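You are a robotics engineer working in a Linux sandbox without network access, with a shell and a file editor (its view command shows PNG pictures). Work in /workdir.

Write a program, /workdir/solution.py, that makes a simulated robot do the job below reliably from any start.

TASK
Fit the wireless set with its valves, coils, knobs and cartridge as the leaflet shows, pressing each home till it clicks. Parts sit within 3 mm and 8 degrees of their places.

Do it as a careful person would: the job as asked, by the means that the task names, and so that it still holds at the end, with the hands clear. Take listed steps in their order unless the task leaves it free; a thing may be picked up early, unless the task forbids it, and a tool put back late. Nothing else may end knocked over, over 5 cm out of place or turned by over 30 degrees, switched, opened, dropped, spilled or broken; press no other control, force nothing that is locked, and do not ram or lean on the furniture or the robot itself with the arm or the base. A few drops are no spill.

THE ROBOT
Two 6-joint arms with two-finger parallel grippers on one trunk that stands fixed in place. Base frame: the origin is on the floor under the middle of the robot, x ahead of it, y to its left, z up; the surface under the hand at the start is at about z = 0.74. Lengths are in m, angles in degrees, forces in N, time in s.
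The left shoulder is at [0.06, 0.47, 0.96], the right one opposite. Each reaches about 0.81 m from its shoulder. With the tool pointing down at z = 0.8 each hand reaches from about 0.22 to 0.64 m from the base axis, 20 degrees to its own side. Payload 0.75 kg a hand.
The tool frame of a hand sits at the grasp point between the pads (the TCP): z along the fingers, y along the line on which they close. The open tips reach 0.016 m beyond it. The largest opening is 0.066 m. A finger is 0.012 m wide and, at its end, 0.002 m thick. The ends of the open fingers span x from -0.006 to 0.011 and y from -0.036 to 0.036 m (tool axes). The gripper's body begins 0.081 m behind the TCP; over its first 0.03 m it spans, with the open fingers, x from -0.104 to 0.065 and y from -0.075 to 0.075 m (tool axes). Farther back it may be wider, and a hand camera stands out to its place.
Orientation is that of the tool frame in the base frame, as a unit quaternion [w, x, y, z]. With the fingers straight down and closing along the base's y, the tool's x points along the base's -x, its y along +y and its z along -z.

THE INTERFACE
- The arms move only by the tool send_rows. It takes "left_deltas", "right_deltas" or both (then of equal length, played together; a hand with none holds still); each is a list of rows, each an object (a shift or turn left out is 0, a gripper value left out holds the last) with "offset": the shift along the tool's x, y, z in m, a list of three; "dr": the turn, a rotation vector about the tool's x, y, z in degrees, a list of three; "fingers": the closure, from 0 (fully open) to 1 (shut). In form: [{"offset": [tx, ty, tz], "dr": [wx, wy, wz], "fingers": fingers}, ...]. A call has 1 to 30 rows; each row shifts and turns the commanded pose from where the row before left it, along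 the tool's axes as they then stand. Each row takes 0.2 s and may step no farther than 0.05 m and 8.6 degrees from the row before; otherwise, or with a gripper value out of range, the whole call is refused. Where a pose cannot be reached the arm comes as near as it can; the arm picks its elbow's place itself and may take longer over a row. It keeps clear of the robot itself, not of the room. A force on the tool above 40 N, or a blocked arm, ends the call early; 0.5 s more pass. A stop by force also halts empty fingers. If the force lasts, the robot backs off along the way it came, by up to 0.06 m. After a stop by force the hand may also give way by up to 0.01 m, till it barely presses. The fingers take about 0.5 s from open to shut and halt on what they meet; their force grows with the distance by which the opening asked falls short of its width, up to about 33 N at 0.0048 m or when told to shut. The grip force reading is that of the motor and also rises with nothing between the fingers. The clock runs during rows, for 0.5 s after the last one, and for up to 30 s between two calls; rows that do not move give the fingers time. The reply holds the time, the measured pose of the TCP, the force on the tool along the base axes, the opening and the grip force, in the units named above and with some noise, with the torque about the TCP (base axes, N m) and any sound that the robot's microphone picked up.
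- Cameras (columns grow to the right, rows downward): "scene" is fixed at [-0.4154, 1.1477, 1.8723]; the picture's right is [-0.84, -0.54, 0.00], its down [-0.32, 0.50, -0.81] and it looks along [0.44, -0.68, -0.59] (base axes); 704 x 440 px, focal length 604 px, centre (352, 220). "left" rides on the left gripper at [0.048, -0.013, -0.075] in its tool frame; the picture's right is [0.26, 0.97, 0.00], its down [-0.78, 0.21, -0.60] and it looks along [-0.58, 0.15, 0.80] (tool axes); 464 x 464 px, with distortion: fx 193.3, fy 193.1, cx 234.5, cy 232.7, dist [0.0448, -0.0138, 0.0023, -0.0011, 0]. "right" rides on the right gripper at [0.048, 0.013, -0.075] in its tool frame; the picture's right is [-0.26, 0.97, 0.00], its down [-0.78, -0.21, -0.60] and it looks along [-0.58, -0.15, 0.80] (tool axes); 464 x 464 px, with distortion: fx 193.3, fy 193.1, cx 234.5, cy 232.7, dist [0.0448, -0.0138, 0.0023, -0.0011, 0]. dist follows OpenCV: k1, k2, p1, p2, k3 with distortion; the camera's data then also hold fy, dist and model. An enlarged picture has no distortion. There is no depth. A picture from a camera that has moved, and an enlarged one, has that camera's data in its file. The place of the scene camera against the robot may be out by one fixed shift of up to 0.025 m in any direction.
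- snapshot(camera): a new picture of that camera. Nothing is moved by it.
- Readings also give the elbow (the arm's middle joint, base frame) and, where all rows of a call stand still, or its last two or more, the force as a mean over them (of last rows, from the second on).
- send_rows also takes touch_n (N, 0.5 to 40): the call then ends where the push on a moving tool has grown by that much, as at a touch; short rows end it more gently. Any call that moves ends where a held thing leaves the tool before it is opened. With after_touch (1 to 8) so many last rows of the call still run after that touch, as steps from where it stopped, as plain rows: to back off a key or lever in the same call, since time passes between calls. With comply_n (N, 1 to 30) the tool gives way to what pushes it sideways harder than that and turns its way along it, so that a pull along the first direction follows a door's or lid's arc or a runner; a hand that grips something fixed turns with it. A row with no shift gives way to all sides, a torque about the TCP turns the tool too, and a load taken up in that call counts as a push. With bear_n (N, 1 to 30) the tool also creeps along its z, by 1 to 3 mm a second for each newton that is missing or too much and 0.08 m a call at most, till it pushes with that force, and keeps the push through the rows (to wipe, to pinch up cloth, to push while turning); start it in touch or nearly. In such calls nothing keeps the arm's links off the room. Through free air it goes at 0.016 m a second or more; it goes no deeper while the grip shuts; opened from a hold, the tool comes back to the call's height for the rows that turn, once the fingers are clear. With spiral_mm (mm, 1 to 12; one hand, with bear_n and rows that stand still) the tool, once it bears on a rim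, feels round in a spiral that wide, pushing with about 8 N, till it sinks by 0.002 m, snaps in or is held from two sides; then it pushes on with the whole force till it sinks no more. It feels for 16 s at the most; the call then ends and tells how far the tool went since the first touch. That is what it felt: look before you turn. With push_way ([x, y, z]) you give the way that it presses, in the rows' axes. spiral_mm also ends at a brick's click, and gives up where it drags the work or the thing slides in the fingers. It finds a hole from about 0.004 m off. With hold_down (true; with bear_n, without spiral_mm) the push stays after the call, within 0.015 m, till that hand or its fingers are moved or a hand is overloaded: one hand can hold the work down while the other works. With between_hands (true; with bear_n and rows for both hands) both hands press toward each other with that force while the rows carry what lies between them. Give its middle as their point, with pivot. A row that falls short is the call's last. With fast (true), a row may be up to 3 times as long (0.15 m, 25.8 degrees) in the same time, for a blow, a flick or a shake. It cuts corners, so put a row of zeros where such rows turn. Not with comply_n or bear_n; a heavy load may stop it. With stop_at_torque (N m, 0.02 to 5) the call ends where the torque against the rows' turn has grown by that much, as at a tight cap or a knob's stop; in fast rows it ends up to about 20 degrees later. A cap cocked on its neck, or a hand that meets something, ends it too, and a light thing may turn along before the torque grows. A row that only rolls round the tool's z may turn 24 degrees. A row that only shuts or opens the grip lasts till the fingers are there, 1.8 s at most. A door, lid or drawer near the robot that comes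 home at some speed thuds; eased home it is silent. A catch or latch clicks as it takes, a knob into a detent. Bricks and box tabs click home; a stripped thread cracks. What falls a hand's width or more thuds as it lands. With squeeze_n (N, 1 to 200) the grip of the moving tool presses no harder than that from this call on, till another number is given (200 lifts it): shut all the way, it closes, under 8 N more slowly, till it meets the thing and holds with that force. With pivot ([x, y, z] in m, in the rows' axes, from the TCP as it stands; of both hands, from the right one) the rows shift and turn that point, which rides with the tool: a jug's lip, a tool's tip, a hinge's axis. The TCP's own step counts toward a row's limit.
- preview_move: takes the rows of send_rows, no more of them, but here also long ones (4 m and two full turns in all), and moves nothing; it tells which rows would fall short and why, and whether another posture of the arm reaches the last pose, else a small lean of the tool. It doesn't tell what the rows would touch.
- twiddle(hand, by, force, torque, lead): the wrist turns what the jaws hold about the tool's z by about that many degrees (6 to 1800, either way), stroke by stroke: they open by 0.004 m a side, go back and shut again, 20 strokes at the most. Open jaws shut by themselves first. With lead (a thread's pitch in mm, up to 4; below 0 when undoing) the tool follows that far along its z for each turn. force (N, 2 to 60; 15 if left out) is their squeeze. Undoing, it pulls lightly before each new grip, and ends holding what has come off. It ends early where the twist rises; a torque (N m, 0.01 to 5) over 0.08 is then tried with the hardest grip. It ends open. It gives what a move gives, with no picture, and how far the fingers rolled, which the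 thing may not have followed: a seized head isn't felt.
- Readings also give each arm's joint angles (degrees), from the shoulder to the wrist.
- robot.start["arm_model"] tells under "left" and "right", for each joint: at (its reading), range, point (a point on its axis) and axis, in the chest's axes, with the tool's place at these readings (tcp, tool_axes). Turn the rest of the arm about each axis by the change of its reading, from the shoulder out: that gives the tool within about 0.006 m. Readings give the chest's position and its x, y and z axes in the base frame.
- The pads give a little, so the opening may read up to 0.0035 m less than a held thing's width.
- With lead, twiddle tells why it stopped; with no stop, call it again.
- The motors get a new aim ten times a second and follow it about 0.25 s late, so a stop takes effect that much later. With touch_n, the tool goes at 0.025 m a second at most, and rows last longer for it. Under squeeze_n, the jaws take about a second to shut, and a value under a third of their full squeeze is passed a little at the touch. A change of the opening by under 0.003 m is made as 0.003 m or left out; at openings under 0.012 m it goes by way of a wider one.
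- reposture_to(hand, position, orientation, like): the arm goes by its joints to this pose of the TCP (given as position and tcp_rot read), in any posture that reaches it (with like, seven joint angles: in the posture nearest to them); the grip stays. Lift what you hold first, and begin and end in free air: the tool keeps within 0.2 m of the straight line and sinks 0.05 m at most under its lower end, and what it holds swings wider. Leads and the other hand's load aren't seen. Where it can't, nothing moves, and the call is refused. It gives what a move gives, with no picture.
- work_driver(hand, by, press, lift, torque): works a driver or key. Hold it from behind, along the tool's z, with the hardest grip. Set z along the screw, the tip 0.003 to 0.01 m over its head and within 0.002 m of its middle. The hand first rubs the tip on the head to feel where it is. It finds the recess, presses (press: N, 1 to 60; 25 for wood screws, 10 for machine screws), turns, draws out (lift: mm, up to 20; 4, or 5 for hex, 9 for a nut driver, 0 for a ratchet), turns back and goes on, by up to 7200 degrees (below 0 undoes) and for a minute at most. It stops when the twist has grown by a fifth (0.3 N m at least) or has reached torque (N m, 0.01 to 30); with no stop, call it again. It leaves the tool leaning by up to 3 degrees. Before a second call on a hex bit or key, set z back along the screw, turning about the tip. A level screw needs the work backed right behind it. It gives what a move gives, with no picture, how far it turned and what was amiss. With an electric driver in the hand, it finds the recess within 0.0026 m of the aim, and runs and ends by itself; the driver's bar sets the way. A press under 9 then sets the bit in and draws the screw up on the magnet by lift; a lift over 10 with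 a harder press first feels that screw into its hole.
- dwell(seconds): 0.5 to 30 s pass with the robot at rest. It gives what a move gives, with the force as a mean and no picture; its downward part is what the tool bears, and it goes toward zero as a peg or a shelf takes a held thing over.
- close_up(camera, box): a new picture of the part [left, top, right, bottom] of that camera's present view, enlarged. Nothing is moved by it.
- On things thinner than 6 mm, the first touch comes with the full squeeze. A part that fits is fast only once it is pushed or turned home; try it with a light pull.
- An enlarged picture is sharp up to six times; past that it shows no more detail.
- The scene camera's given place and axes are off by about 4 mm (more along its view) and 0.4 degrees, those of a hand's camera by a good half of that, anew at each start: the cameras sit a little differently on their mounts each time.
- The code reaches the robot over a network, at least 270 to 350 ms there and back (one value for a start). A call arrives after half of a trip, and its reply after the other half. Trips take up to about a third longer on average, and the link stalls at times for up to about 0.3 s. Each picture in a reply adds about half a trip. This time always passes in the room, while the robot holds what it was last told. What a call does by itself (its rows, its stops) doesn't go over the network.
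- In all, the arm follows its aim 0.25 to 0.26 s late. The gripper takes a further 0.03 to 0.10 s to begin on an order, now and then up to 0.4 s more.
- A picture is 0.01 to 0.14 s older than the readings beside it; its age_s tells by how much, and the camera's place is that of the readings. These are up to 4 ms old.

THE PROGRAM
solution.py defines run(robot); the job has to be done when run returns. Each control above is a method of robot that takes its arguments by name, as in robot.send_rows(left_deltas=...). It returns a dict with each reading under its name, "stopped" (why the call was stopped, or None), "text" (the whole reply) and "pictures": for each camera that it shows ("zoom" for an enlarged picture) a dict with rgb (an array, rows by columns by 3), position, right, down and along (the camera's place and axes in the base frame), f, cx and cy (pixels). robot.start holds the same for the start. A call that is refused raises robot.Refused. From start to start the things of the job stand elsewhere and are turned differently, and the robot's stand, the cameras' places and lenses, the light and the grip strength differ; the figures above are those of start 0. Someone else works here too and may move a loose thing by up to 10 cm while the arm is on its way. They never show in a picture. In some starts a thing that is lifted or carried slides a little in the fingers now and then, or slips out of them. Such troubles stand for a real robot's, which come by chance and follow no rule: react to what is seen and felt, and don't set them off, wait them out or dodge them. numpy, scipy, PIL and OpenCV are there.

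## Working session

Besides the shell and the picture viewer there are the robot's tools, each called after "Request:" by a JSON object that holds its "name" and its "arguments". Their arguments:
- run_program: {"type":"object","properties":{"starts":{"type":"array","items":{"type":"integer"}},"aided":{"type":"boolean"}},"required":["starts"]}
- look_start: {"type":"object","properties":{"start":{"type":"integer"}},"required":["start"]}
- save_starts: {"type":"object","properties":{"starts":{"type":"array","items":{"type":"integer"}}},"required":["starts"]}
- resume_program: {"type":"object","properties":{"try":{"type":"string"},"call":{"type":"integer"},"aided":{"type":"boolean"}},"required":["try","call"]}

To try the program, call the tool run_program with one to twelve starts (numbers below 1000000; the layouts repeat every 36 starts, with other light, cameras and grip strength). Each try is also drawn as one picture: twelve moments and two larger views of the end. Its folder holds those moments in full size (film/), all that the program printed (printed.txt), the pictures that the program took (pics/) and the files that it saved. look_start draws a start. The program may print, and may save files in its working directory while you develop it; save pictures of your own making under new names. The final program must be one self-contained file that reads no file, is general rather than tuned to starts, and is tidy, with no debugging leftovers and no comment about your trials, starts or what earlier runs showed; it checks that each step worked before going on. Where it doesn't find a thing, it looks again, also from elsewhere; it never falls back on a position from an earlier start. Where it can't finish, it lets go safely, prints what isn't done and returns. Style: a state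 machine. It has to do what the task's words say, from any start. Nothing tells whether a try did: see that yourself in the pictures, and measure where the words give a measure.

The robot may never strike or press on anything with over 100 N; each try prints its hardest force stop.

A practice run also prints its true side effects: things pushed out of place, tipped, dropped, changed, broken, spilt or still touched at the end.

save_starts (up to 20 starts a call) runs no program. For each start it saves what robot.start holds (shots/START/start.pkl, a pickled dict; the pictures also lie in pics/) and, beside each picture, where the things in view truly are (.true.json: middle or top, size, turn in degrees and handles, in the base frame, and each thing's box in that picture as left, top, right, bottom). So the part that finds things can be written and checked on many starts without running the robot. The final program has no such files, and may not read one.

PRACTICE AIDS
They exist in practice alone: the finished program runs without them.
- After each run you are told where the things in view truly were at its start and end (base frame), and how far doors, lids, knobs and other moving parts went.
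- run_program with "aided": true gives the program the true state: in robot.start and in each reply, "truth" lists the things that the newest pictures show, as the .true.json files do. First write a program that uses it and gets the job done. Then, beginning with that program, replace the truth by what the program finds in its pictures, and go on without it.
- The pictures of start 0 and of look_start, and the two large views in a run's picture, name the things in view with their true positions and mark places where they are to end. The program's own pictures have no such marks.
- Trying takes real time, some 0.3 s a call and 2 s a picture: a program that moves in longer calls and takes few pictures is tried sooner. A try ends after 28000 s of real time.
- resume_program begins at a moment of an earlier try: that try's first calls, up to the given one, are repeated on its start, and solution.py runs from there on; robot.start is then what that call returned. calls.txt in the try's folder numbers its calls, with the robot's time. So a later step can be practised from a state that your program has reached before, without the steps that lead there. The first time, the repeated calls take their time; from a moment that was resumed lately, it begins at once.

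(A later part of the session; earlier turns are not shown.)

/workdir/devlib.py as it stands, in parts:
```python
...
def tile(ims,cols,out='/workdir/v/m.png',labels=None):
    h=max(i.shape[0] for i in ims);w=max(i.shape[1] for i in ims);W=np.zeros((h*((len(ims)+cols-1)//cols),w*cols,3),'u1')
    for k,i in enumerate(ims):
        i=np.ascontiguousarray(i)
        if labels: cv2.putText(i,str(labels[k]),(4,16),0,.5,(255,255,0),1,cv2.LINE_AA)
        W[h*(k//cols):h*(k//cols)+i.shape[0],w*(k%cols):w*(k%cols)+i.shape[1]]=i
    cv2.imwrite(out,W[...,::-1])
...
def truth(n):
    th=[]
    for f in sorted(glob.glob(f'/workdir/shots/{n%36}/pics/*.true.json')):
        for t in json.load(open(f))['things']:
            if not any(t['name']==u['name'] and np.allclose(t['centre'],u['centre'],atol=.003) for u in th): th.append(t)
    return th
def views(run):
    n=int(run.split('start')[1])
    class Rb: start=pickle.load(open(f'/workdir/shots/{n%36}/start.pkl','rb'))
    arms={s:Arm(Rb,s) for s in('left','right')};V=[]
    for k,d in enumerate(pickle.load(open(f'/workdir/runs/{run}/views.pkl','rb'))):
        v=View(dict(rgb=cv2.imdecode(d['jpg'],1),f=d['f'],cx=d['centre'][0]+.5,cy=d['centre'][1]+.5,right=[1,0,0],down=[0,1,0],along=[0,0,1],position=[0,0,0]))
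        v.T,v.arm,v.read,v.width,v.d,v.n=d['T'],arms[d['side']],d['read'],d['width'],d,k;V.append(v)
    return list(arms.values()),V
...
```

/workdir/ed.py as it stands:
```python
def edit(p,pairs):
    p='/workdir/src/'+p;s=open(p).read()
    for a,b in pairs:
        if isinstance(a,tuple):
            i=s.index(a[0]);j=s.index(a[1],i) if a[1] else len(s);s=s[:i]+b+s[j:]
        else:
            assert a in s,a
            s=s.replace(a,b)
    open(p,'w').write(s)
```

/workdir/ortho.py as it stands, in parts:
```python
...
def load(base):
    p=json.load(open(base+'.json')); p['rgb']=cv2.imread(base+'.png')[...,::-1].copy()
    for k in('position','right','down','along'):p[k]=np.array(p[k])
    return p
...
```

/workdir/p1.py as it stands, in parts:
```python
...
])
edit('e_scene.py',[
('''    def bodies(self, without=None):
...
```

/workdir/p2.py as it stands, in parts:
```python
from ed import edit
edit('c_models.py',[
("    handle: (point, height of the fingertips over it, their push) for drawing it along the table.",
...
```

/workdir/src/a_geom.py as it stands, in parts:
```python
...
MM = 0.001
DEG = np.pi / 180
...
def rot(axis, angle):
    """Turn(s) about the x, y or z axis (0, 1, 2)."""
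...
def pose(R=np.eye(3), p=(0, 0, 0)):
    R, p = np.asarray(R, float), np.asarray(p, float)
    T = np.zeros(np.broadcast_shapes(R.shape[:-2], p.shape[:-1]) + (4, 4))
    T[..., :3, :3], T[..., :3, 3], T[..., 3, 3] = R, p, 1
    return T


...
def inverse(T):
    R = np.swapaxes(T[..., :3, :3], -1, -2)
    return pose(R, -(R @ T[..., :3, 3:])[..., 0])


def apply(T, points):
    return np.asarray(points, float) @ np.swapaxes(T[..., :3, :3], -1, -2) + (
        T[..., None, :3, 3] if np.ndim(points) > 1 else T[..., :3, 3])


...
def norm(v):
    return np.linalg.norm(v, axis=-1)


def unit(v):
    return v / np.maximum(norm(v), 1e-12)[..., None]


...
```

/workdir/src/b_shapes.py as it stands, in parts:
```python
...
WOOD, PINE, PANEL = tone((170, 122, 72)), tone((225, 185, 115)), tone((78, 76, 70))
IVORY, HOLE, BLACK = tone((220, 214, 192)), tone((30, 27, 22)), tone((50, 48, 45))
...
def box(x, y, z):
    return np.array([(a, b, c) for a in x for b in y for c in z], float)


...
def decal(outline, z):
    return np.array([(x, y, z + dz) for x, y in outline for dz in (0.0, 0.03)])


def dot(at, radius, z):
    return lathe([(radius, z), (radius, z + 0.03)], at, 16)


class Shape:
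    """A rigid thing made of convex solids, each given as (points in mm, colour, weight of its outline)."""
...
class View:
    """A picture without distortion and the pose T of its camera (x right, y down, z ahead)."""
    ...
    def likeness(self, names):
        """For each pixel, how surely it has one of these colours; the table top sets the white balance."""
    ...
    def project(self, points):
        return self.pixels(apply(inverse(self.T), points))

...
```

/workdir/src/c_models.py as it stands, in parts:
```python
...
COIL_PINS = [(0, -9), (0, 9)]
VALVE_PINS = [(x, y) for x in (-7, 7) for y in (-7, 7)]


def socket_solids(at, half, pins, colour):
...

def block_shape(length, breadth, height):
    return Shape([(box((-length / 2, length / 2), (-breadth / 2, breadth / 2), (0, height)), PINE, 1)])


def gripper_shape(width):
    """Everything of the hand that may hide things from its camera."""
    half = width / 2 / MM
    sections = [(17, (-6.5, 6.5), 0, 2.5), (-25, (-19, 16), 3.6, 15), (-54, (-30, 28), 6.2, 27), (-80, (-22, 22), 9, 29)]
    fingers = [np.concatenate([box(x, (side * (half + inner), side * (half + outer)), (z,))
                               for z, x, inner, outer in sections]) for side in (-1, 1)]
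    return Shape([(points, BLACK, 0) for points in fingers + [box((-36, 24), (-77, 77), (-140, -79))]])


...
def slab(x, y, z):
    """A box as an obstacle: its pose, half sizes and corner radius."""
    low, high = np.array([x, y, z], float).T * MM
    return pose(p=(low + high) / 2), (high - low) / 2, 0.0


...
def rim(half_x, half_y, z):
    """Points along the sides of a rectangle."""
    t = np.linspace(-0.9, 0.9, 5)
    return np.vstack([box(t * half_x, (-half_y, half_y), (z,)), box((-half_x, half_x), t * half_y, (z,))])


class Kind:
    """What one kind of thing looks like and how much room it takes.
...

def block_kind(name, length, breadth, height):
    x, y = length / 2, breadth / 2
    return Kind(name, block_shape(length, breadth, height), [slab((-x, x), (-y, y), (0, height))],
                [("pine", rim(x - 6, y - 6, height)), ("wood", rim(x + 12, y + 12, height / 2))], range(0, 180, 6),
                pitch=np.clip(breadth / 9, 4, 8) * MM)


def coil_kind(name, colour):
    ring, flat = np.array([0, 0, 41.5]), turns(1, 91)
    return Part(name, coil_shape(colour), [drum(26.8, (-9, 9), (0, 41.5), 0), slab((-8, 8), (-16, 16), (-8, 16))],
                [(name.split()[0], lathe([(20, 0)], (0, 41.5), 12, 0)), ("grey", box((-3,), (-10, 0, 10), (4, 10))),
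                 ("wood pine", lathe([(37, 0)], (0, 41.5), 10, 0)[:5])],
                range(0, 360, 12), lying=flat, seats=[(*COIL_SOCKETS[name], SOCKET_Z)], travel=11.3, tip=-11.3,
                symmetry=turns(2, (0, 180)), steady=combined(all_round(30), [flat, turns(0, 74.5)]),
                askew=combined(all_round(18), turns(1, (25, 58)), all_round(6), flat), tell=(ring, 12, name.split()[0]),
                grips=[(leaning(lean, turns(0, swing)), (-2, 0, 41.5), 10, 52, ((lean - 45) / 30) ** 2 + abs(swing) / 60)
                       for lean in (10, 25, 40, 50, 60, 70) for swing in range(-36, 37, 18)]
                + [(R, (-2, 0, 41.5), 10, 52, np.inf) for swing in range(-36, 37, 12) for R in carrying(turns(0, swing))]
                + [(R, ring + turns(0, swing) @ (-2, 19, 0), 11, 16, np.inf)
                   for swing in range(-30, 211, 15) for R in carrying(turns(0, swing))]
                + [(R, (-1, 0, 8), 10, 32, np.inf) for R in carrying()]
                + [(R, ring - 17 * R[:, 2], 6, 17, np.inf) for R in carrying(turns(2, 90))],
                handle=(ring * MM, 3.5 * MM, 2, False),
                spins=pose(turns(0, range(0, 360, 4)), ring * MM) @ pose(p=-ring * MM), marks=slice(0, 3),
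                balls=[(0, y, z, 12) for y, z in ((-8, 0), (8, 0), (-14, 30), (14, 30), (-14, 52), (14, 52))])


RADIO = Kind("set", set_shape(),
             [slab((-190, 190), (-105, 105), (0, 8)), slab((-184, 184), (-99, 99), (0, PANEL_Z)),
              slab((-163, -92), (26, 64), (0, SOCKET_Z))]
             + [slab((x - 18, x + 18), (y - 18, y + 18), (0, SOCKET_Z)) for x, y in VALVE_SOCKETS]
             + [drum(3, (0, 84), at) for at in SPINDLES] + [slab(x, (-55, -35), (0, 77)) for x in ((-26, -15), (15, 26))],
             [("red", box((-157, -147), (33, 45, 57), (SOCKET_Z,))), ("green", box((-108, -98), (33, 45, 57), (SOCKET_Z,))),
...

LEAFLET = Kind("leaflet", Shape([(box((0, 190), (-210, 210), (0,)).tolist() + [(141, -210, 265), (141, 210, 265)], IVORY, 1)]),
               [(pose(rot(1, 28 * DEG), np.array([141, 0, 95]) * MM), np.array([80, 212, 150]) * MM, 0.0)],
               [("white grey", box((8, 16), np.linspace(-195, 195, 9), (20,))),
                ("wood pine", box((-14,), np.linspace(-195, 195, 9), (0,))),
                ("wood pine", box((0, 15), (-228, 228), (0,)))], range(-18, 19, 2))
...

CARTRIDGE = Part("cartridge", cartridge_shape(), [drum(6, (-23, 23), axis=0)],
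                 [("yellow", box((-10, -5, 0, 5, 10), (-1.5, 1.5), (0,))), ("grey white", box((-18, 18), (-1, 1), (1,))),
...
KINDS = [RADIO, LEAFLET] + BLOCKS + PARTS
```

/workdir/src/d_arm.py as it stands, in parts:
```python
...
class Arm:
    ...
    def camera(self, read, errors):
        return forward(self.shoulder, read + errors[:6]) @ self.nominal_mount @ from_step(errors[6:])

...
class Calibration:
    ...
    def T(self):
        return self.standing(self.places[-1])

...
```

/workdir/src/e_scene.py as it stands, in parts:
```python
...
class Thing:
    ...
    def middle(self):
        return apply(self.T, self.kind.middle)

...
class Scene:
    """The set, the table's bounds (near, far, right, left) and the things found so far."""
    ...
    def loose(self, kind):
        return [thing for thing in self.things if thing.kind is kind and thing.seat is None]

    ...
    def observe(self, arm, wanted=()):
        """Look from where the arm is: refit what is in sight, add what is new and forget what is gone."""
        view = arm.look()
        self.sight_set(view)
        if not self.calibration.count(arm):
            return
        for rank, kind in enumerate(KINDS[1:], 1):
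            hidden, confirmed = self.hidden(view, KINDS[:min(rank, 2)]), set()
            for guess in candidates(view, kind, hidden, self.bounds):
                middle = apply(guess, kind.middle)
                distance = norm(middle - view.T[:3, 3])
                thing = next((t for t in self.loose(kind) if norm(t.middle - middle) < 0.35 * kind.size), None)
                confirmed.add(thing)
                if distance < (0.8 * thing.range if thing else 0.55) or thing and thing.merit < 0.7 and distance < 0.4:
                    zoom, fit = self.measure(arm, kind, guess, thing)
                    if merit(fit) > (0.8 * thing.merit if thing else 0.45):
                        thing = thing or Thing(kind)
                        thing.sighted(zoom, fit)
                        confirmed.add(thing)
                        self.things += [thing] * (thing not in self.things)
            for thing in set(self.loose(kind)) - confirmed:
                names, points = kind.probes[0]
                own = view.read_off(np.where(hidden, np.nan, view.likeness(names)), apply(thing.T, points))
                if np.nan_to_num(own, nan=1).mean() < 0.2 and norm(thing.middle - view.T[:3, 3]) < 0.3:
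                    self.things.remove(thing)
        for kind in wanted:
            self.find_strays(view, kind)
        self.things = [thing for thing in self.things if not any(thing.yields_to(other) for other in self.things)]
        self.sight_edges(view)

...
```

```bash
cd /workdir && for r in 038_start5 040_start27; do grep -n "MOVE\|cartridge rest\|on handle\|drawn\|TROUBLE" runs/$r/trace.txt | sed 's/  */ /g; s/\[ /[/g' | cut -c1-120; echo; done; cat t2.py | head -30
```

```text
7: measure 5 cartridge rest [456.5 143.4 745.8] merit 0.54 
8: measure 6 cartridge rest [456.4 168. 745.7] merit 0.34 
14: measure 12 cartridge rest [432.1 247.1 741. ] merit 0.00 
18: measure 16 cartridge rest [408.4 125.8 746.3] merit 0.20 
19: measure 17 cartridge rest [422. 244. 746.] merit 0.00 
27: measure 25 cartridge rest [411.8 156.7 744.1] merit 0.00 
28: measure 26 cartridge rest [427.5 136. 746. ] merit 0.00 
36: measure 34 cartridge rest [493.2 -351.5 745.1] merit 0.32 
37: measure 35 cartridge rest [482.3 -341.1 747. ] merit 0.42 
44: measure 42 cartridge rest [481.6 -329.7 745.6] merit 0.72 
45: measure 43 cartridge rest [487.3 -517. 745.8] merit 0.72 
55: measure 53 cartridge rest [479.5 -335.5 746. ] merit 0.00 
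56: measure 54 cartridge rest [375.9 -347.4 746.3] merit 0.37 
76:MOVE cartridge right 1.6 [552.9 -386.7 741.7] 
81: measure 63 cartridge rest [479.7 -411.7 746.1] merit 0.00 
82: measure 64 cartridge rest [488.6 -437.2 744. ] merit 0.00 
188:MOVE knob left 0.8 [566.9 134.1 748.6] 
242:MOVE knob left 0.0 [328.9 192.6 752.3] 
245: measure 124 cartridge rest [409.6 186. 749.9] merit 0.00 
246: measure 125 cartridge rest [421. 219.3 741.7] merit 0.00 
299:MOVE red coil left 6.1 [381.7 336.6 750.2] transfer
304: measure 153 cartridge rest [409.2 118. 745.1] merit 0.31 
305: measure 154 cartridge rest [427.5 108.5 746. ] merit 0.00 
332:MOVE red coil right 3.0 [283.9 207.5 747.4] transfer
339: measure 167 cartridge rest [349.3 508.8 760.9] merit 0.17 
340: measure 168 cartridge rest [259.8 512.4 760.8] merit 0.17 
365:MOVE red coil right 0.1 [573.7 -351.1 747.8] 
369: measure 177 cartridge rest [477.5 -511.5 746. ] merit 0.00 
418:TROUBLE no way to fit the green coil
422:MOVE green coil left 6.3 [508.9 240.3 746.9] transfer
427: measure 201 cartridge rest [395.8 121.6 744.5] merit 0.32 
428: measure 202 cartridge rest [388.7 134.2 746.8] merit 0.50 
437: measure 208 cartridge rest [397. 173.3 745.2] merit 0.00 
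438: measure 209 cartridge rest [406.2 253.6 752.5] merit 0.47 
463:MOVE green coil right 2.6 [294.3 227.5 747.6] 
466: measure 217 cartridge rest [414.6 254.3 745.7] merit 0.23 
467: measure 218 cartridge rest [425. 265.5 744.5] merit 0.39 
513:MOVE valve right 5.1 [415. -385.3 756.4] drag [-47.4 3.8 0. ]
518: on handle [0.8 0.4 -0.5] [-7.5 0. 2.6]
519: drawn [8.1 0.1 -0.9]
532:MOVE valve right 1.1 [405.3 -530.9 757.4] 
537: measure 250 cartridge rest [471.5 -310.3 743.3] merit 0.00 
538: measure 251 cartridge rest [469.5 -367.5 746. ] merit 0.00 
612:MOVE valve right 0.0 [374.9 -385.1 758.8] 
616: measure 284 cartridge rest [501.5 -514.7 745.7] merit 0.00 
617: measure 285 cartridge rest [489.5 -391.5 746. ] merit 0.00 
694:MOVE valve right 0.0 [289.5 -290.7 758.8] 
698: measure 320 cartridge rest [485.5 -339.5 746. ] merit 0.00 
699: measure 321 cartridge rest [337.8 -345.1 734.2] merit 0.86 

10: measure 8 cartridge rest [446.1 340.3 748. ] merit 0.28 
11: measure 9 cartridge rest [438.1 225.1 747.2] merit 0.72 
25: measure 23 cartridge rest [480.9 327.3 742.4] merit 0.00 
26: measure 24 cartridge rest [466.8 208.4 745.8] merit 0.29 
30: measure 28 cartridge rest [441.3 328.9 746.8] merit 0.00 
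31: measure 29 cartridge rest [481.4 312. 745.7] merit 0.43 
35: measure 33 cartridge rest [432.7 214.3 747.4] merit 0.26 
36: measure 34 cartridge rest [450.3 329.7 746.7] merit 0.00 
46: measure 44 cartridge rest [446. 224. 746.] merit 0.00 
47: measure 45 cartridge rest [426. 232. 746.] merit 0.00 
56: measure 54 cartridge rest [466. 228. 746.] merit 0.00 
65: measure 63 cartridge rest [452.1 -287.7 745.9] merit 0.71 
66: measure 64 cartridge rest [442. -475.3 745.4] merit 0.69 
76: measure 74 cartridge rest [455.8 -464.7 745.6] merit 0.00 
77: measure 75 cartridge rest [423.4 -294.4 746.7] merit 0.36 
99:MOVE cartridge right 2.7 [349. -425.8 744.5] 
103: measure 84 cartridge rest [446. -318.5 746. ] merit 0.00 
104: measure 85 cartridge rest [468.2 -272.1 746.1] merit 0.25 
150:MOVE knob left 0.4 [320.9 341.1 750.8] 
156: measure 111 cartridge rest [457.6 355.4 751.4] merit 0.09 
157: measure 112 cartridge rest [442. 318.5 746. ] merit 0.00 
207:MOVE knob left 0.0 [235.2 185.3 751.6] 
210: measure 136 cartridge rest [238.5 271.7 749.4] merit 0.03 
211: measure 137 cartridge rest [244.9 234.9 749.4] merit 0.04 
257:MOVE green coil left 0.1 [310.2 407.1 748.3] 
260: measure 159 cartridge rest [438.5 306.5 746. ] merit 0.00 
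261: measure 160 cartridge rest [438.5 278.5 746. ] merit 0.00 
308:MOVE red coil left 2.1 [239.1 1.9 749.4] transfer
336:MOVE red coil left 0.0 [278.2 238.6 749.3] 
413:MOVE valve right 2.2 [615.3 -227.8 757. ] transfer
426:MOVE valve right 0.3 [573.5 -261.5 754.7] 
430: measure 231 cartridge rest [430.5 -297.5 746. ] merit 0.00 
431: measure 232 cartridge rest [401.8 -295.2 746.4] merit 0.77 
510:MOVE valve right 0.4 [416.6 -538.9 757.8] 
514: measure 267 cartridge rest [434.5 -413.5 746. ] merit 0.00 
515: measure 268 cartridge rest [434.5 -457.5 746. ] merit 0.00 
592:MOVE valve right 5.1 [378.9 -365.4 756.6] drag [-48. 0.5 0. ]
596: on handle [1.5 -0.6 1.6] [-6.2 -2. 2.9]
597: drawn [5.8 -1.5 2. ]
601: measure 304 cartridge rest [426.5 -322.5 746. ] merit 0.00 
602: measure 305 cartridge rest [430.5 -290.5 746. ] merit 0.00 
612:MOVE valve right 0.1 [349.7 -364.7 765.1] 
620: measure 319 cartridge rest [458.8 -271.6 744.7] merit 0.70 
621: measure 320 cartridge rest [431.3 -271.7 746. ] merit 0.55 

from plantest import *
import cv2
def top(sc,arms,hi=None,S=420):
    im=np.full((int(.8*S),int(1.4*S),3),255,'u1')
    P=lambda p:np.stack([(0.65-p[...,1])*S,(0.92-p[...,0])*S],-1).astype(np.int32)
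    for k,T in sc.bodies():
        c=cv2.convexHull(P(apply(T,k.shape.corners)))
        col={'set':(120,120,120),'leaflet':(220,220,200),'red coil':(255,0,0),'green coil':(0,160,0),'knob':(0,0,0),'valve':(120,60,200),'cartridge':(220,170,0)}.get(k.name,(230,190,120))
        cv2.fillConvexPoly(im,c,col)
        if k in(VALVE,) or 'coil' in k.name and k in PARTS: cv2.circle(im,tuple(P(T[:3,3]).tolist()),3,(0,200,255),-1)
    for s in sc.seats: cv2.circle(im,tuple(P(sc.place_of(s)[:3,3]).tolist()),4,{'red coil':(255,0,0),'green coil':(0,200,0),'knob':(0,0,0),'valve':(255,255,255)}.get(s.kind.name,(255,200,0)),-1)
    for a in arms:
        for r in(.6,.7): cv2.circle(im,tuple(P(a.shoulder).tolist()),int(r*S),(0,150,255),1)
    cv2.line(im,tuple(P(np.array([.17,.65])).tolist()),tuple(P(np.array([.17,-.75])).tolist()),(0,0,0))
    return im
if __name__=='__main__':
  rng=np.random.default_rng(0);ims=[];L=[]
  for n in range(36):
    arms,sc=world(n,rng)
    if n in map(int,sys.argv[1:]): ims.append(top(sc,arms));L.append(n)
  tile(ims,3,labels=L)
```

```bash
cd /workdir; cat > known.py <<'E'
from devlib import *
import sys
for d in sorted(sum([glob.glob('runs/%s_*'%a) for a in sys.argv[1:]],[]),key=lambda s:(s[5:8],int(s.split('start')[1]))):
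    n=int(d.split('start')[1]);P=pickle.load(open(d+'/plans.pkl','rb'));tr=truth(n);o=[]
    for which in (0,-1):
        s=''
        for name in('cartridge rest','coil block','valve block','leaflet'):
            t=[np.array(t['centre']) for t in tr if t['name']==name];K={k.name:k for k in KINDS}[name]
            f=[apply(T,K.middle) for nm,T,_ in P[which]['things'] if nm==name]
            s+=' %s:'%name[:3]+(','.join('%.0f'%(norm((p-t[0])[:2])/MM) if t else '?' for p in f) or '--')
        o.append(s)
    print(d[5:],' |'.join(o))
E
python3 known.py 038 039 040
```

```text
038_start2  car:-- coi:6 val:? lea:-- | car:-- coi:4 val:? lea:?
038_start4  car:10 coi:19 val:14 lea:20 | car:3 coi:11 val:6 lea:139,159
038_start5  car:-- coi:6 val:4 lea:? | car:479,38 coi:12 val:3 lea:?
038_start9  car:-- coi:6 val:13 lea:? | car:11 coi:-- val:14,625 lea:?,?
038_start10  car:7 coi:7 val:7 lea:11 | car:7 coi:-- val:7,708 lea:121,552
038_start15  car:5 coi:4 val:7 lea:-- | car:5 coi:4 val:1 lea:--
039_start14  car:5 coi:1 val:4 lea:-- | car:6 coi:4 val:4 lea:--
039_start16  car:2 coi:5 val:3 lea:? | car:-- coi:10 val:0 lea:?
039_start18  car:-- coi:9 val:6 lea:198 | car:-- coi:10 val:4 lea:204,71
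039_start19  car:610,9 coi:-- val:697,5 lea:10 | car:9 coi:10 val:5 lea:139
039_start20  car:2 coi:4 val:1 lea:3 | car:2,191,691 coi:4 val:15 lea:3
039_start21  car:4 coi:12 val:? lea:-- | car:7 coi:8 val:? lea:?
039_start22  car:10 coi:8 val:? lea:? | car:10 coi:8 val:? lea:?
039_start23  car:11 coi:-- val:15 lea:22 | car:8,667 coi:-- val:8 lea:11
040_start25  car:-- coi:-- val:609,7 lea:? | car:6 coi:-- val:608,6 lea:?
040_start26  car:-- coi:10 val:? lea:? | car:555 coi:13 val:? lea:?,?
040_start27  car:-- coi:6 val:9 lea:200 | car:88 coi:6 val:8 lea:200,50
040_start28  car:-- coi:11 val:6 lea:10 | car:5 coi:7 val:6 lea:10
040_start29  car:6,230 coi:-- val:?,? lea:? | car:6,230 coi:-- val:?,? lea:?,?
040_start30  car:3 coi:4 val:3 lea:4 | car:2 coi:4 val:2 lea:3,307
040_start31  car:5 coi:3 val:6 lea:4 | car:769 coi:2 val:5 lea:4
040_start32  car:10 coi:11 val:8 lea:? | car:8 coi:7 val:5 lea:?
040_start33  car:-- coi:12 val:9 lea:9 | car:7,115 coi:12 val:9 lea:9
040_start34  car:7 coi:2 val:6 lea:-- | car:7,673 coi:44,50 val:5 lea:--
040_start35  car:-- coi:21 val:14 lea:? | car:-- coi:9 val:11 lea:?
```

```bash
cd /workdir && cat > cls.py <<'E'
from devlib import *
import sys
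ims=[];L=[]
for a in sys.argv[1:]:
    run,ks=a.split(':');arms,V=views(run);W=[v for v in V if v.f<200]
    for k in ks.split(','):
        v=W[int(k)];c=np.dstack([v.likeness('pine'),v.likeness('wood')*.5,v.likeness('white')])
        ims+=[cv2.resize(v.rgb,(330,330),interpolation=cv2.INTER_AREA),cv2.resize((c*255).astype('u1'),(330,330),interpolation=cv2.INTER_AREA)];L+=[run[9:]+':%s #%d'%(k,v.n),'']
tile(ims,6,labels=L)
E
python3 cls.py 040_start27:1,2,4,5,6,7 040_start25:2,3,7 039_start14:1,5 040_start34:1
```

```text
(no output)
```

View /workdir/v/m.png

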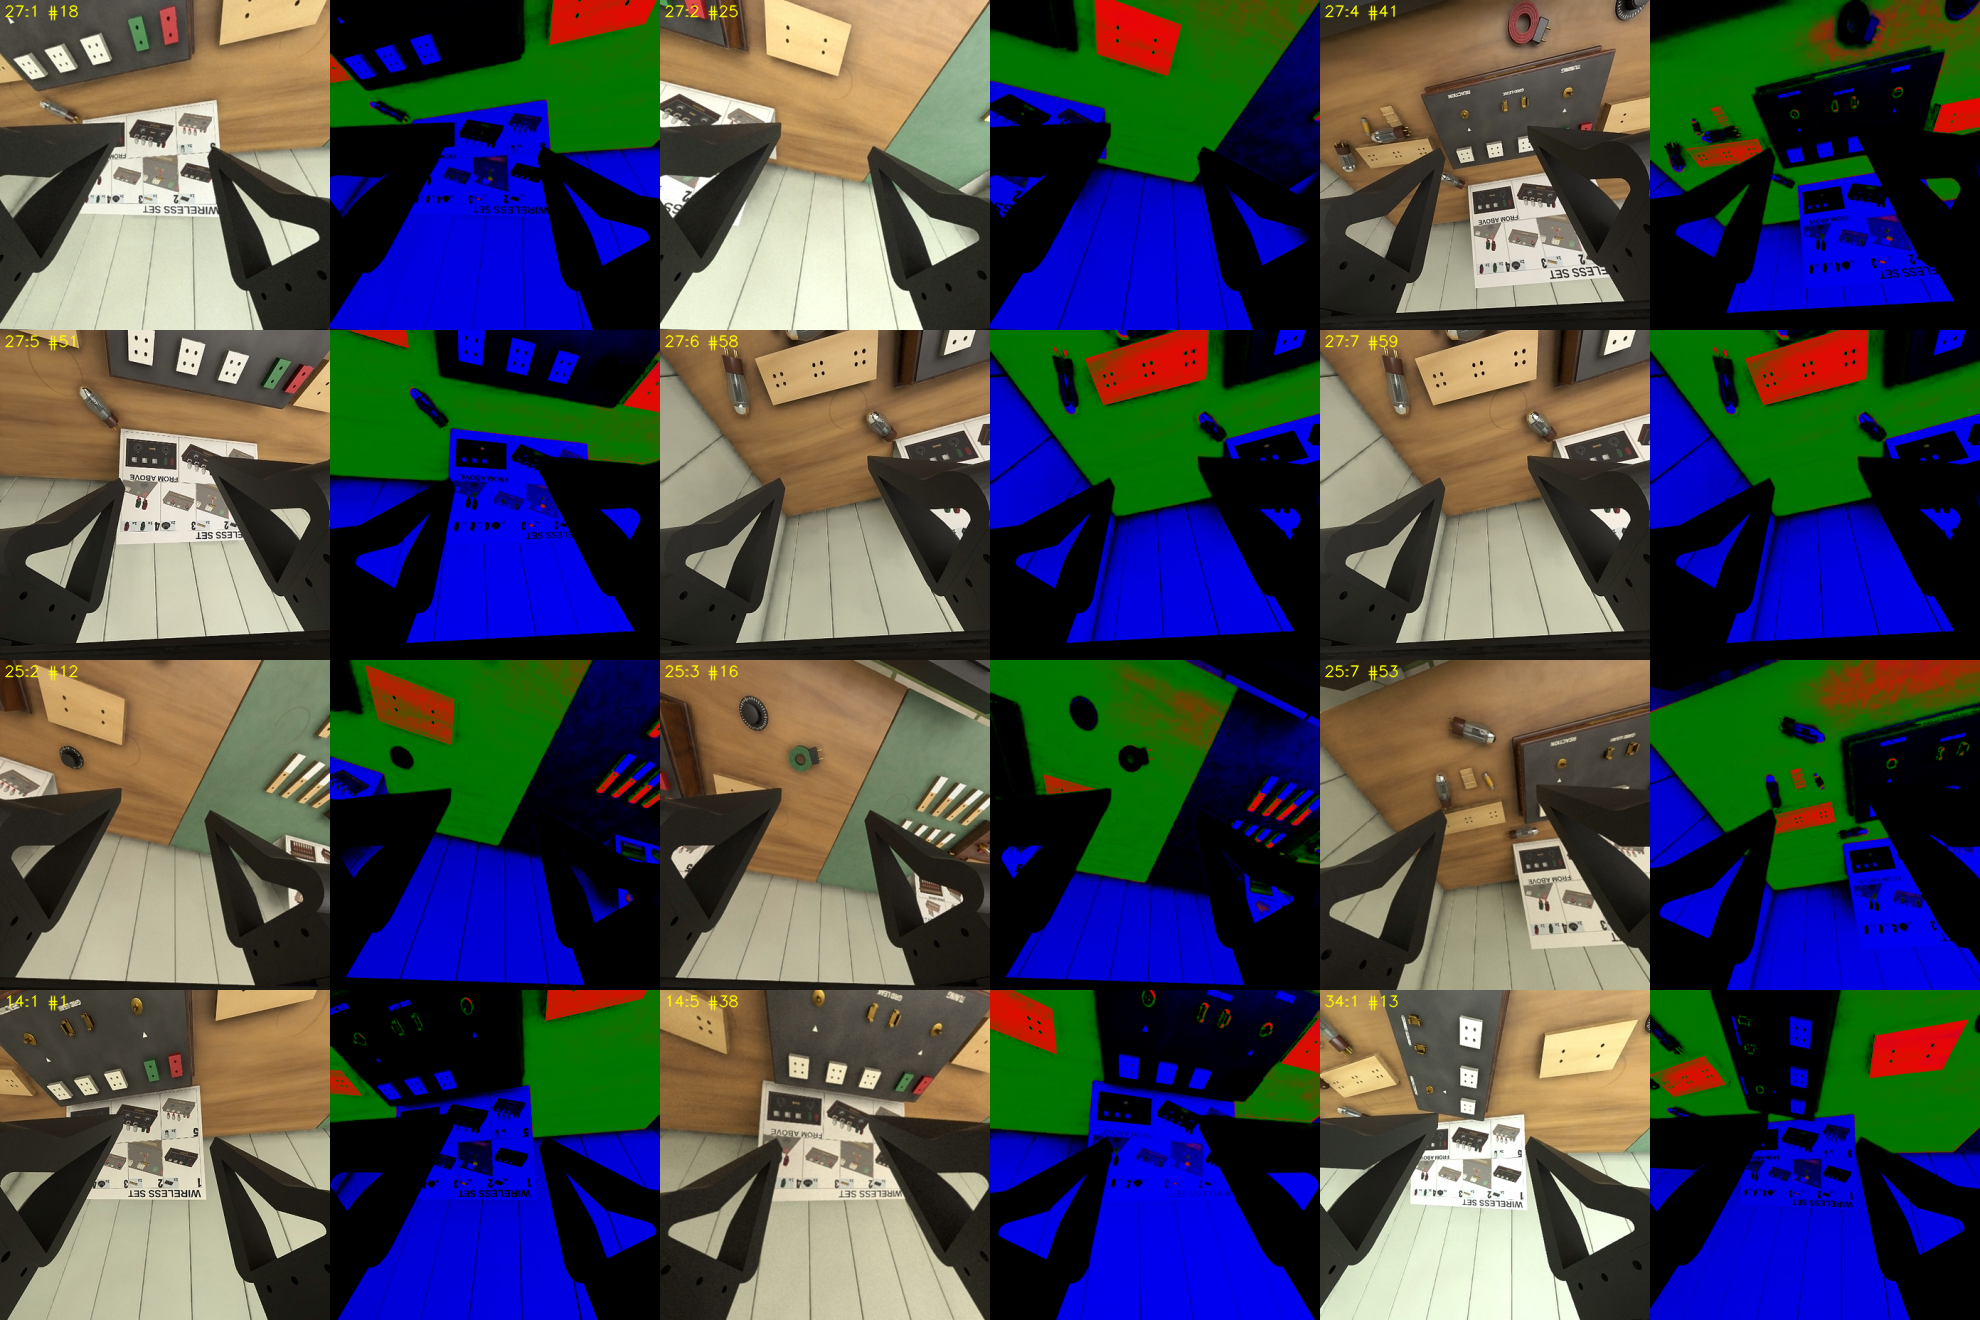

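```bash
cd /workdir && cat > rect.py <<'E'
from devlib import *
def rect(v,T,O,U,V_,nu,nv,S):
    g=O+np.arange(nu*S)[None,:,None]/S*U+np.arange(nv*S)[:,None,None]/S*V_
    p=v.project(apply(T,g.reshape(-1,3)*MM)).reshape(nv*S,nu*S,2).astype('f4');return cv2.remap(v.rgb,p,None,cv2.INTER_CUBIC)
out={}
for run in ['040_start30','040_start31','040_start33','039_start20','040_start28','040_start32','039_start16']:
    arms,V=views(run)
    for v in V:
        if 'kind' in v.d and v.d['merit']>.7: out.setdefault(v.d['kind'],[]).append((v.d['merit']*min(1,.25/norm(v.d['fit'][:3,3]-v.T[:3,3])),v))
ims=[]
for m,v in sorted(out['leaflet'],key=lambda a:-a[1].d['merit'])[:4]:
    im=rect(v,v.d['fit'],np.array([141,210,265.]),np.array([0,-1,0.]),-unit(np.array([141,0,265.])),420,300,2)
    for k in range(0,420,50): cv2.putText(im,str(210-k),(2*k,12),0,.4,(255,0,0),1);im[::4,2*k]=(255,0,0)
    for k in range(0,300,50): cv2.putText(im,str(300-k),(0,2*k+22),0,.4,(255,0,0),1);im[2*k,::4]=(255,0,0)
    ims.append(im)
tile(ims,2)
ims=[]
for name,(l,b,h) in {'coil block':(150,80,25),'valve block':(210,70,25),'cartridge rest':(50,30,12)}.items():
    for m,v in sorted(out[name],key=lambda a:-a[0])[:3]:
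        S=2 if l>100 else 6;L,B=(240,120) if l>100 else (80,40)
        im=rect(v,v.d['fit'],np.array([-L/2,B/2,h]),np.array([1,0,0.]),np.array([0,-1,0.]),L,B,S);ims.append(im)
        if l>100:
            n,_,st,c=cv2.connectedComponentsWithStats((im[...,0]<90).astype('u1'));print(name,[(round(x/S-L/2,1),round(B/2-y/S,1),round(np.sqrt(a/np.pi)/S,1)) for (x,y),a in zip(c[1:],st[1:,4]) if 20<a<200])
tile(ims,3,out='v/n.png')
E
python3 rect.py
```

```text
coil block []
coil block [(np.float64(35.1), np.float64(9.1), np.float64(2.7)), (np.float64(35.1), np.float64(-8.9), np.float64(2.7))]
coil block [(np.float64(33.8), np.float64(12.3), np.float64(2.5)), (np.float64(33.8), np.float64(-6.9), np.float64(2.5))]
valve block [(np.float64(79.2), np.float64(49.3), np.float64(2.3)), (np.float64(-8.7), np.float64(7.5), np.float64(2.9)), (np.float64(5.5), np.float64(7.5), np.float64(2.8)), (np.float64(67.6), np.float64(7.5), np.float64(2.6)), (np.float64(81.8), np.float64(7.7), np.float64(2.5)), (np.float64(-8.7), np.float64(-6.7), np.float64(2.8)), (np.float64(5.6), np.float64(-6.7), np.float64(2.8)), (np.float64(67.5), np.float64(-6.6), np.float64(2.6)), (np.float64(81.8), np.float64(-6.6), np.float64(2.5))]
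valve block [(np.float64(-83.9), np.float64(60.0), np.float64(2.0)), (np.float64(-20.6), np.float64(16.2), np.float64(3.2)), (np.float64(-4.8), np.float64(16.2), np.float64(3.1)), (np.float64(63.8), np.float64(16.3), np.float64(3.1)), (np.float64(79.7), np.float64(16.2), np.float64(3.1)), (np.float64(-20.6), np.float64(-0.5), np.float64(3.2)), (np.float64(-4.8), np.float64(-0.5), np.float64(3.2)), (np.float64(64.6), np.float64(-0.5), np.float64(3.1)), (np.float64(80.4), np.float64(-0.5), np.float64(3.1))]
valve block [(np.float64(-119.0), np.float64(16.2), np.float64(1.5)), (np.float64(-81.7), np.float64(7.1), np.float64(2.5)), (np.float64(-67.7), np.float64(7.3), np.float64(2.4)), (np.float64(-6.8), np.float64(7.2), np.float64(2.6)), (np.float64(7.2), np.float64(7.2), np.float64(2.5)), (np.float64(68.0), np.float64(7.0), np.float64(2.7)), (np.float64(81.9), np.float64(7.0), np.float64(2.6)), (np.float64(-115.4), np.float64(6.9), np.float64(1.9)), (np.float64(-81.5), np.float64(-6.6), np.float64(2.3)), (np.float64(-67.8), np.float64(-6.8), np.float64(2.5)), (np.float64(-6.7), np.float64(-6.7), np.float64(2.5)), (np.float64(7.2), np.float64(-6.7), np.float64(2.5)), (np.float64(67.9), np.float64(-6.9), np.float64(2.6)), (np.float64(82.0), np.float64(-7.0), np.float64(2.7))]
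```

View /workdir/v/m.png

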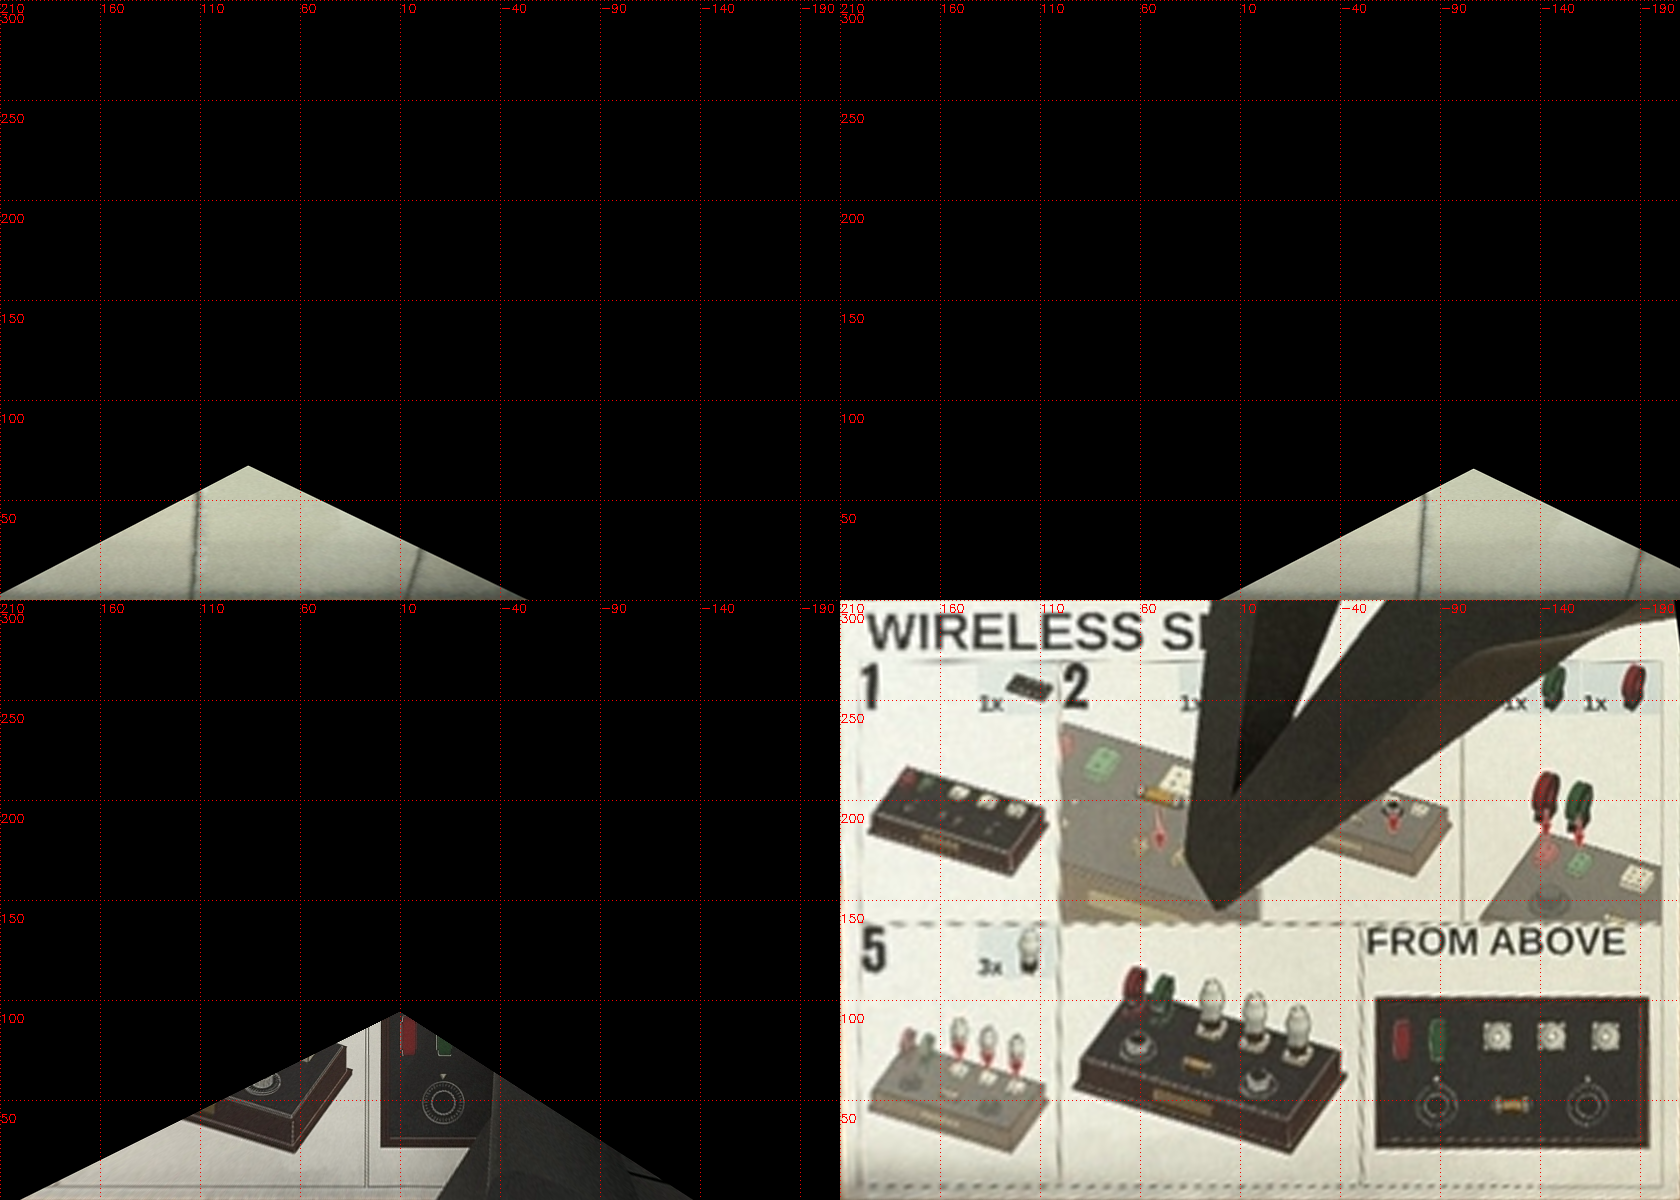

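View /workdir/v/n.png

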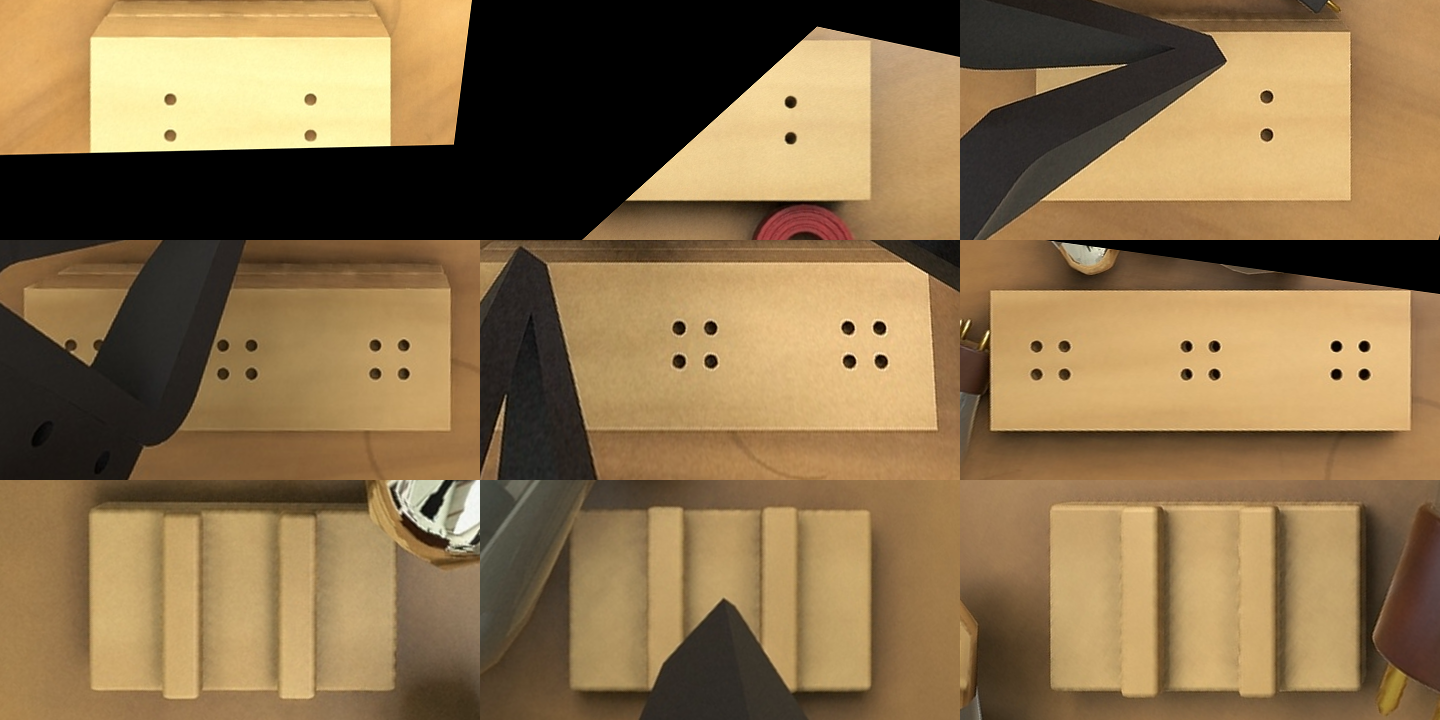

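```bash
cd /workdir && cat > fixtest.py <<'E'
# offline replay of observe() for leaflet/blocks on the saved wide views (zooms emulated by cropping)
import devlib
from devlib import *
import sys
def say(*a): pass
devlib.say=say;devlib.overlay=say
def emulate(run,most=9,show=None):
    n=int(run.split('start')[1]);arms,V=views(run);D=pickle.load(open(f'runs/{run}/plans.pkl','rb'))[0]
    for a,(e,r,m) in zip(arms,D['arms']): a.errors=e
    sc=Scene(arms);sc.bounds=D['bounds'];sc.calibration.places=[D['place']];sc.sight_set=lambda v:True;sc.calibration.count=lambda a:1;sc.sight_edges=lambda v:0
    W=[];
    for v in V:
        if v.f<195 and (not W or norm(W[-1].read-v.read)>.02 or W[-1].arm is not v.arm) and len(W)<most: W.append(v)
    for v in W:
        def look(at=None,size=0,v=v):
            a=v.arm;camera=a.camera(v.read,a.errors);half,mid=232,np.array([232,232.])
            if at is not None:
                spot=apply(inverse(camera),at);half=np.clip(193*size/2/max(spot[2],.03),39,232);mid=np.clip(232+193*spot[:2]/max(spot[2],.03),half,464-half)
            s=232/half;M=np.array([[s,0,231.5-s*(mid[0]-.5)],[0,s,231.5-s*(mid[1]-.5)]]);c=M@np.r_[v.centre,1]
            z=View(dict(rgb=cv2.warpAffine(v.rgb,M,(464,464),flags=cv2.INTER_CUBIC),f=v.f*s,cx=c[0]+.5,cy=c[1]+.5,right=[1,0,0],down=[0,1,0],along=[0,0,1],position=[0,0,0]))
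            z.T,z.arm,z.read,z.width,z.n=camera,a,v.read,v.width,v.n;return z
        v.arm.look=look;sc.observe(v.arm)
    return sc,W
if __name__=='__main__':
  devlib.KINDS[:]=KINDS[:5];_m=Scene.measure;C=[0]
  def m(self,*a): C[0]+=1;return _m(self,*a)
  Scene.measure=m
  for d in sorted(sum([glob.glob('runs/%s*'%a) for a in sys.argv[1:]],[]),key=lambda s:(s[5:8],int(s.split('start')[1]))):
    if not glob.glob(d+'/views.pkl'): continue
    C[0]=0;sc,W=emulate(d[5:]);tr=truth(int(d.split('start')[1]));s=''
    for K in KINDS[1:5]:
        t=[np.array(t['centre']) for t in tr if t['name']==K.name]
        s+=' %s:%-22s'%(K.name[:3],','.join(('%.0f'%(norm((x.middle-t[0])[:2])/MM) if t else '(%.0f %.0f)'%tuple(x.middle[:2]*100))+'/%.2f'%x.merit for x in sc.loose(K)) or '--')
    print(d[5:].ljust(12),s,C[0],flush=True)
E
python3 - <<'E'
from ed import edit
edit('c_models.py',[
(("def block_shape(","def gripper_shape"),'''def leaflet_shape():
    pictures = [[(s, y) for s in (25.5, 101.5) for y in (-57.5, -195)],
                [(56.5, 93.5), (105, 68.5), (75, -43), (62.5, -43.5), (23, -17.5)],
                [(184, 196.5), (217, 177.5), (197.5, 106.5), (189, 105.5), (161.5, 124)]]
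    stand = np.vstack([box((0, 190), (-210, 210), (0,)), on_leaflet((300,), (-210, 210))])
    return Shape([(stand, IVORY, 0.3)] + [(decal(outline, 0.1) @ LEAFLET_LEAN.T, BLACK, 1) for outline in pictures])


def on_leaflet(up, across):
    return box(up, across, (0,)) @ LEAFLET_LEAN.T


'''),
("VALVE_PINS = [(x, y) for x in (-7, 7) for y in (-7, 7)]\n","VALVE_PINS = [(x, y) for x in (-7, 7) for y in (-7, 7)]\nLEAFLET_LEAN = rot(1, -62 * DEG)\n"),
(("def block_kind(","def coil_kind"),'''def block_kind(name, length, breadth, height, places=(), pins=()):
    x, y = length / 2, breadth / 2
    holes = [(dot((at + a, b), 2.7, height), HOLE, 5) for at in places for a, b in pins]
    return Kind(name, Shape([(box((-x, x), (-y, y), (0, height)), PINE, 1)] + holes), [slab((-x, x), (-y, y), (0, height))],
                [("pine", rim(x - 6, y - 6, height)), ("wood", rim(x + 12, y + 12, height / 2))], range(0, 180, 6),
                pitch=np.clip(breadth / 9, 4, 8) * MM)


'''),
(("LEAFLET = Kind(","CARTRIDGE = Part"),'''LEAFLET = Kind("leaflet", leaflet_shape(),
               [(pose(rot(1, 28 * DEG), np.array([141, 0, 95]) * MM), np.array([80, 212, 150]) * MM, 0.0)],
               [("grey brown", np.vstack([on_leaflet((35, 63, 93), (-68, -100, -150, -185)), on_leaflet((55, 66), (-25, 0, 35, 60))])),
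                ("white", np.vstack([on_leaflet((15,), range(-190, 200, 40)), on_leaflet((113,), (-180, -130, -70, -40, 90)),
                                     on_leaflet((150, 228), (120, 150, 185)), on_leaflet((35, 90), (-50, -203))])),
                ("grey brown", np.vstack([on_leaflet((188,), (120, 150, 180)), on_leaflet((160, 205), (20, 55, 85))]))],
               range(-18, 19, 3))

BLOCKS = [block_kind("coil block", 150, 80, 25, (-35, 35), COIL_PINS), block_kind("valve block", 210, 70, 25, (-75, 0, 75), VALVE_PINS),
          block_kind("cartridge rest", 50, 30, 12)]

''')])
edit('e_scene.py',[("""        for rank, kind in enumerate(KINDS[1:], 1):
            hidden, confirmed = self.hidden(view, KINDS[:min(rank, 2)]), set()
""","""        for kind in KINDS[1:]:
            larger = [RADIO] if kind is LEAFLET else [RADIO, LEAFLET] + BLOCKS[:2] * (kind is BLOCKS[2])
            hidden, confirmed = self.hidden(view, larger), set()
""")])
E
time python3 fixtest.py 038 039 040
```

```text
038_start2    lea:--                     coi:--                     val:--                     car:--                     0
038_start4    lea:--                     coi:--                     val:--                     car:--                     0
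038_start5    lea:--                     coi:--                     val:--                     car:--                     0
038_start9    lea:--                     coi:--                     val:--                     car:--                     0
038_start10   lea:--                     coi:--                     val:--                     car:--                     0
038_start15   lea:--                     coi:--                     val:--                     car:--                     0
039_start14   lea:--                     coi:--                     val:--                     car:--                     0
039_start16   lea:--                     coi:--                     val:--                     car:--                     0
039_start18   lea:--                     coi:--                     val:--                     car:--                     0
039_start19   lea:--                     coi:--                     val:--                     car:--                     0
039_start20   lea:--                     coi:--                     val:--                     car:--                     0
039_start21   lea:--                     coi:--                     val:--                     car:--                     0
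039_start22   lea:--                     coi:--                     val:--                     car:--                     0
039_start23   lea:--                     coi:--                     val:--                     car:--                     0
040_start25   lea:--                     coi:--                     val:--                     car:--                     0
040_start26   lea:--                     coi:--                     val:--                     car:--                     0
040_start27   lea:--                     coi:--                     val:--                     car:--                     0
040_start28   lea:--                     coi:--                     val:--                     car:--                     0
040_start29   lea:--                     coi:--                     val:--                     car:--                     0
040_start30   lea:--                     coi:--                     val:--                     car:--                     0
040_start31   lea:--                     coi:--                     val:--                     car:--                     0
040_start32   lea:--                     coi:--                     val:--                     car:--                     0
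040_start33   lea:--                     coi:--                     val:--                     car:--                     0
040_start34   lea:--                     coi:--                     val:--                     car:--                     0
real	0m12.615s
user	0m10.571s
sys	0m2.197s
```

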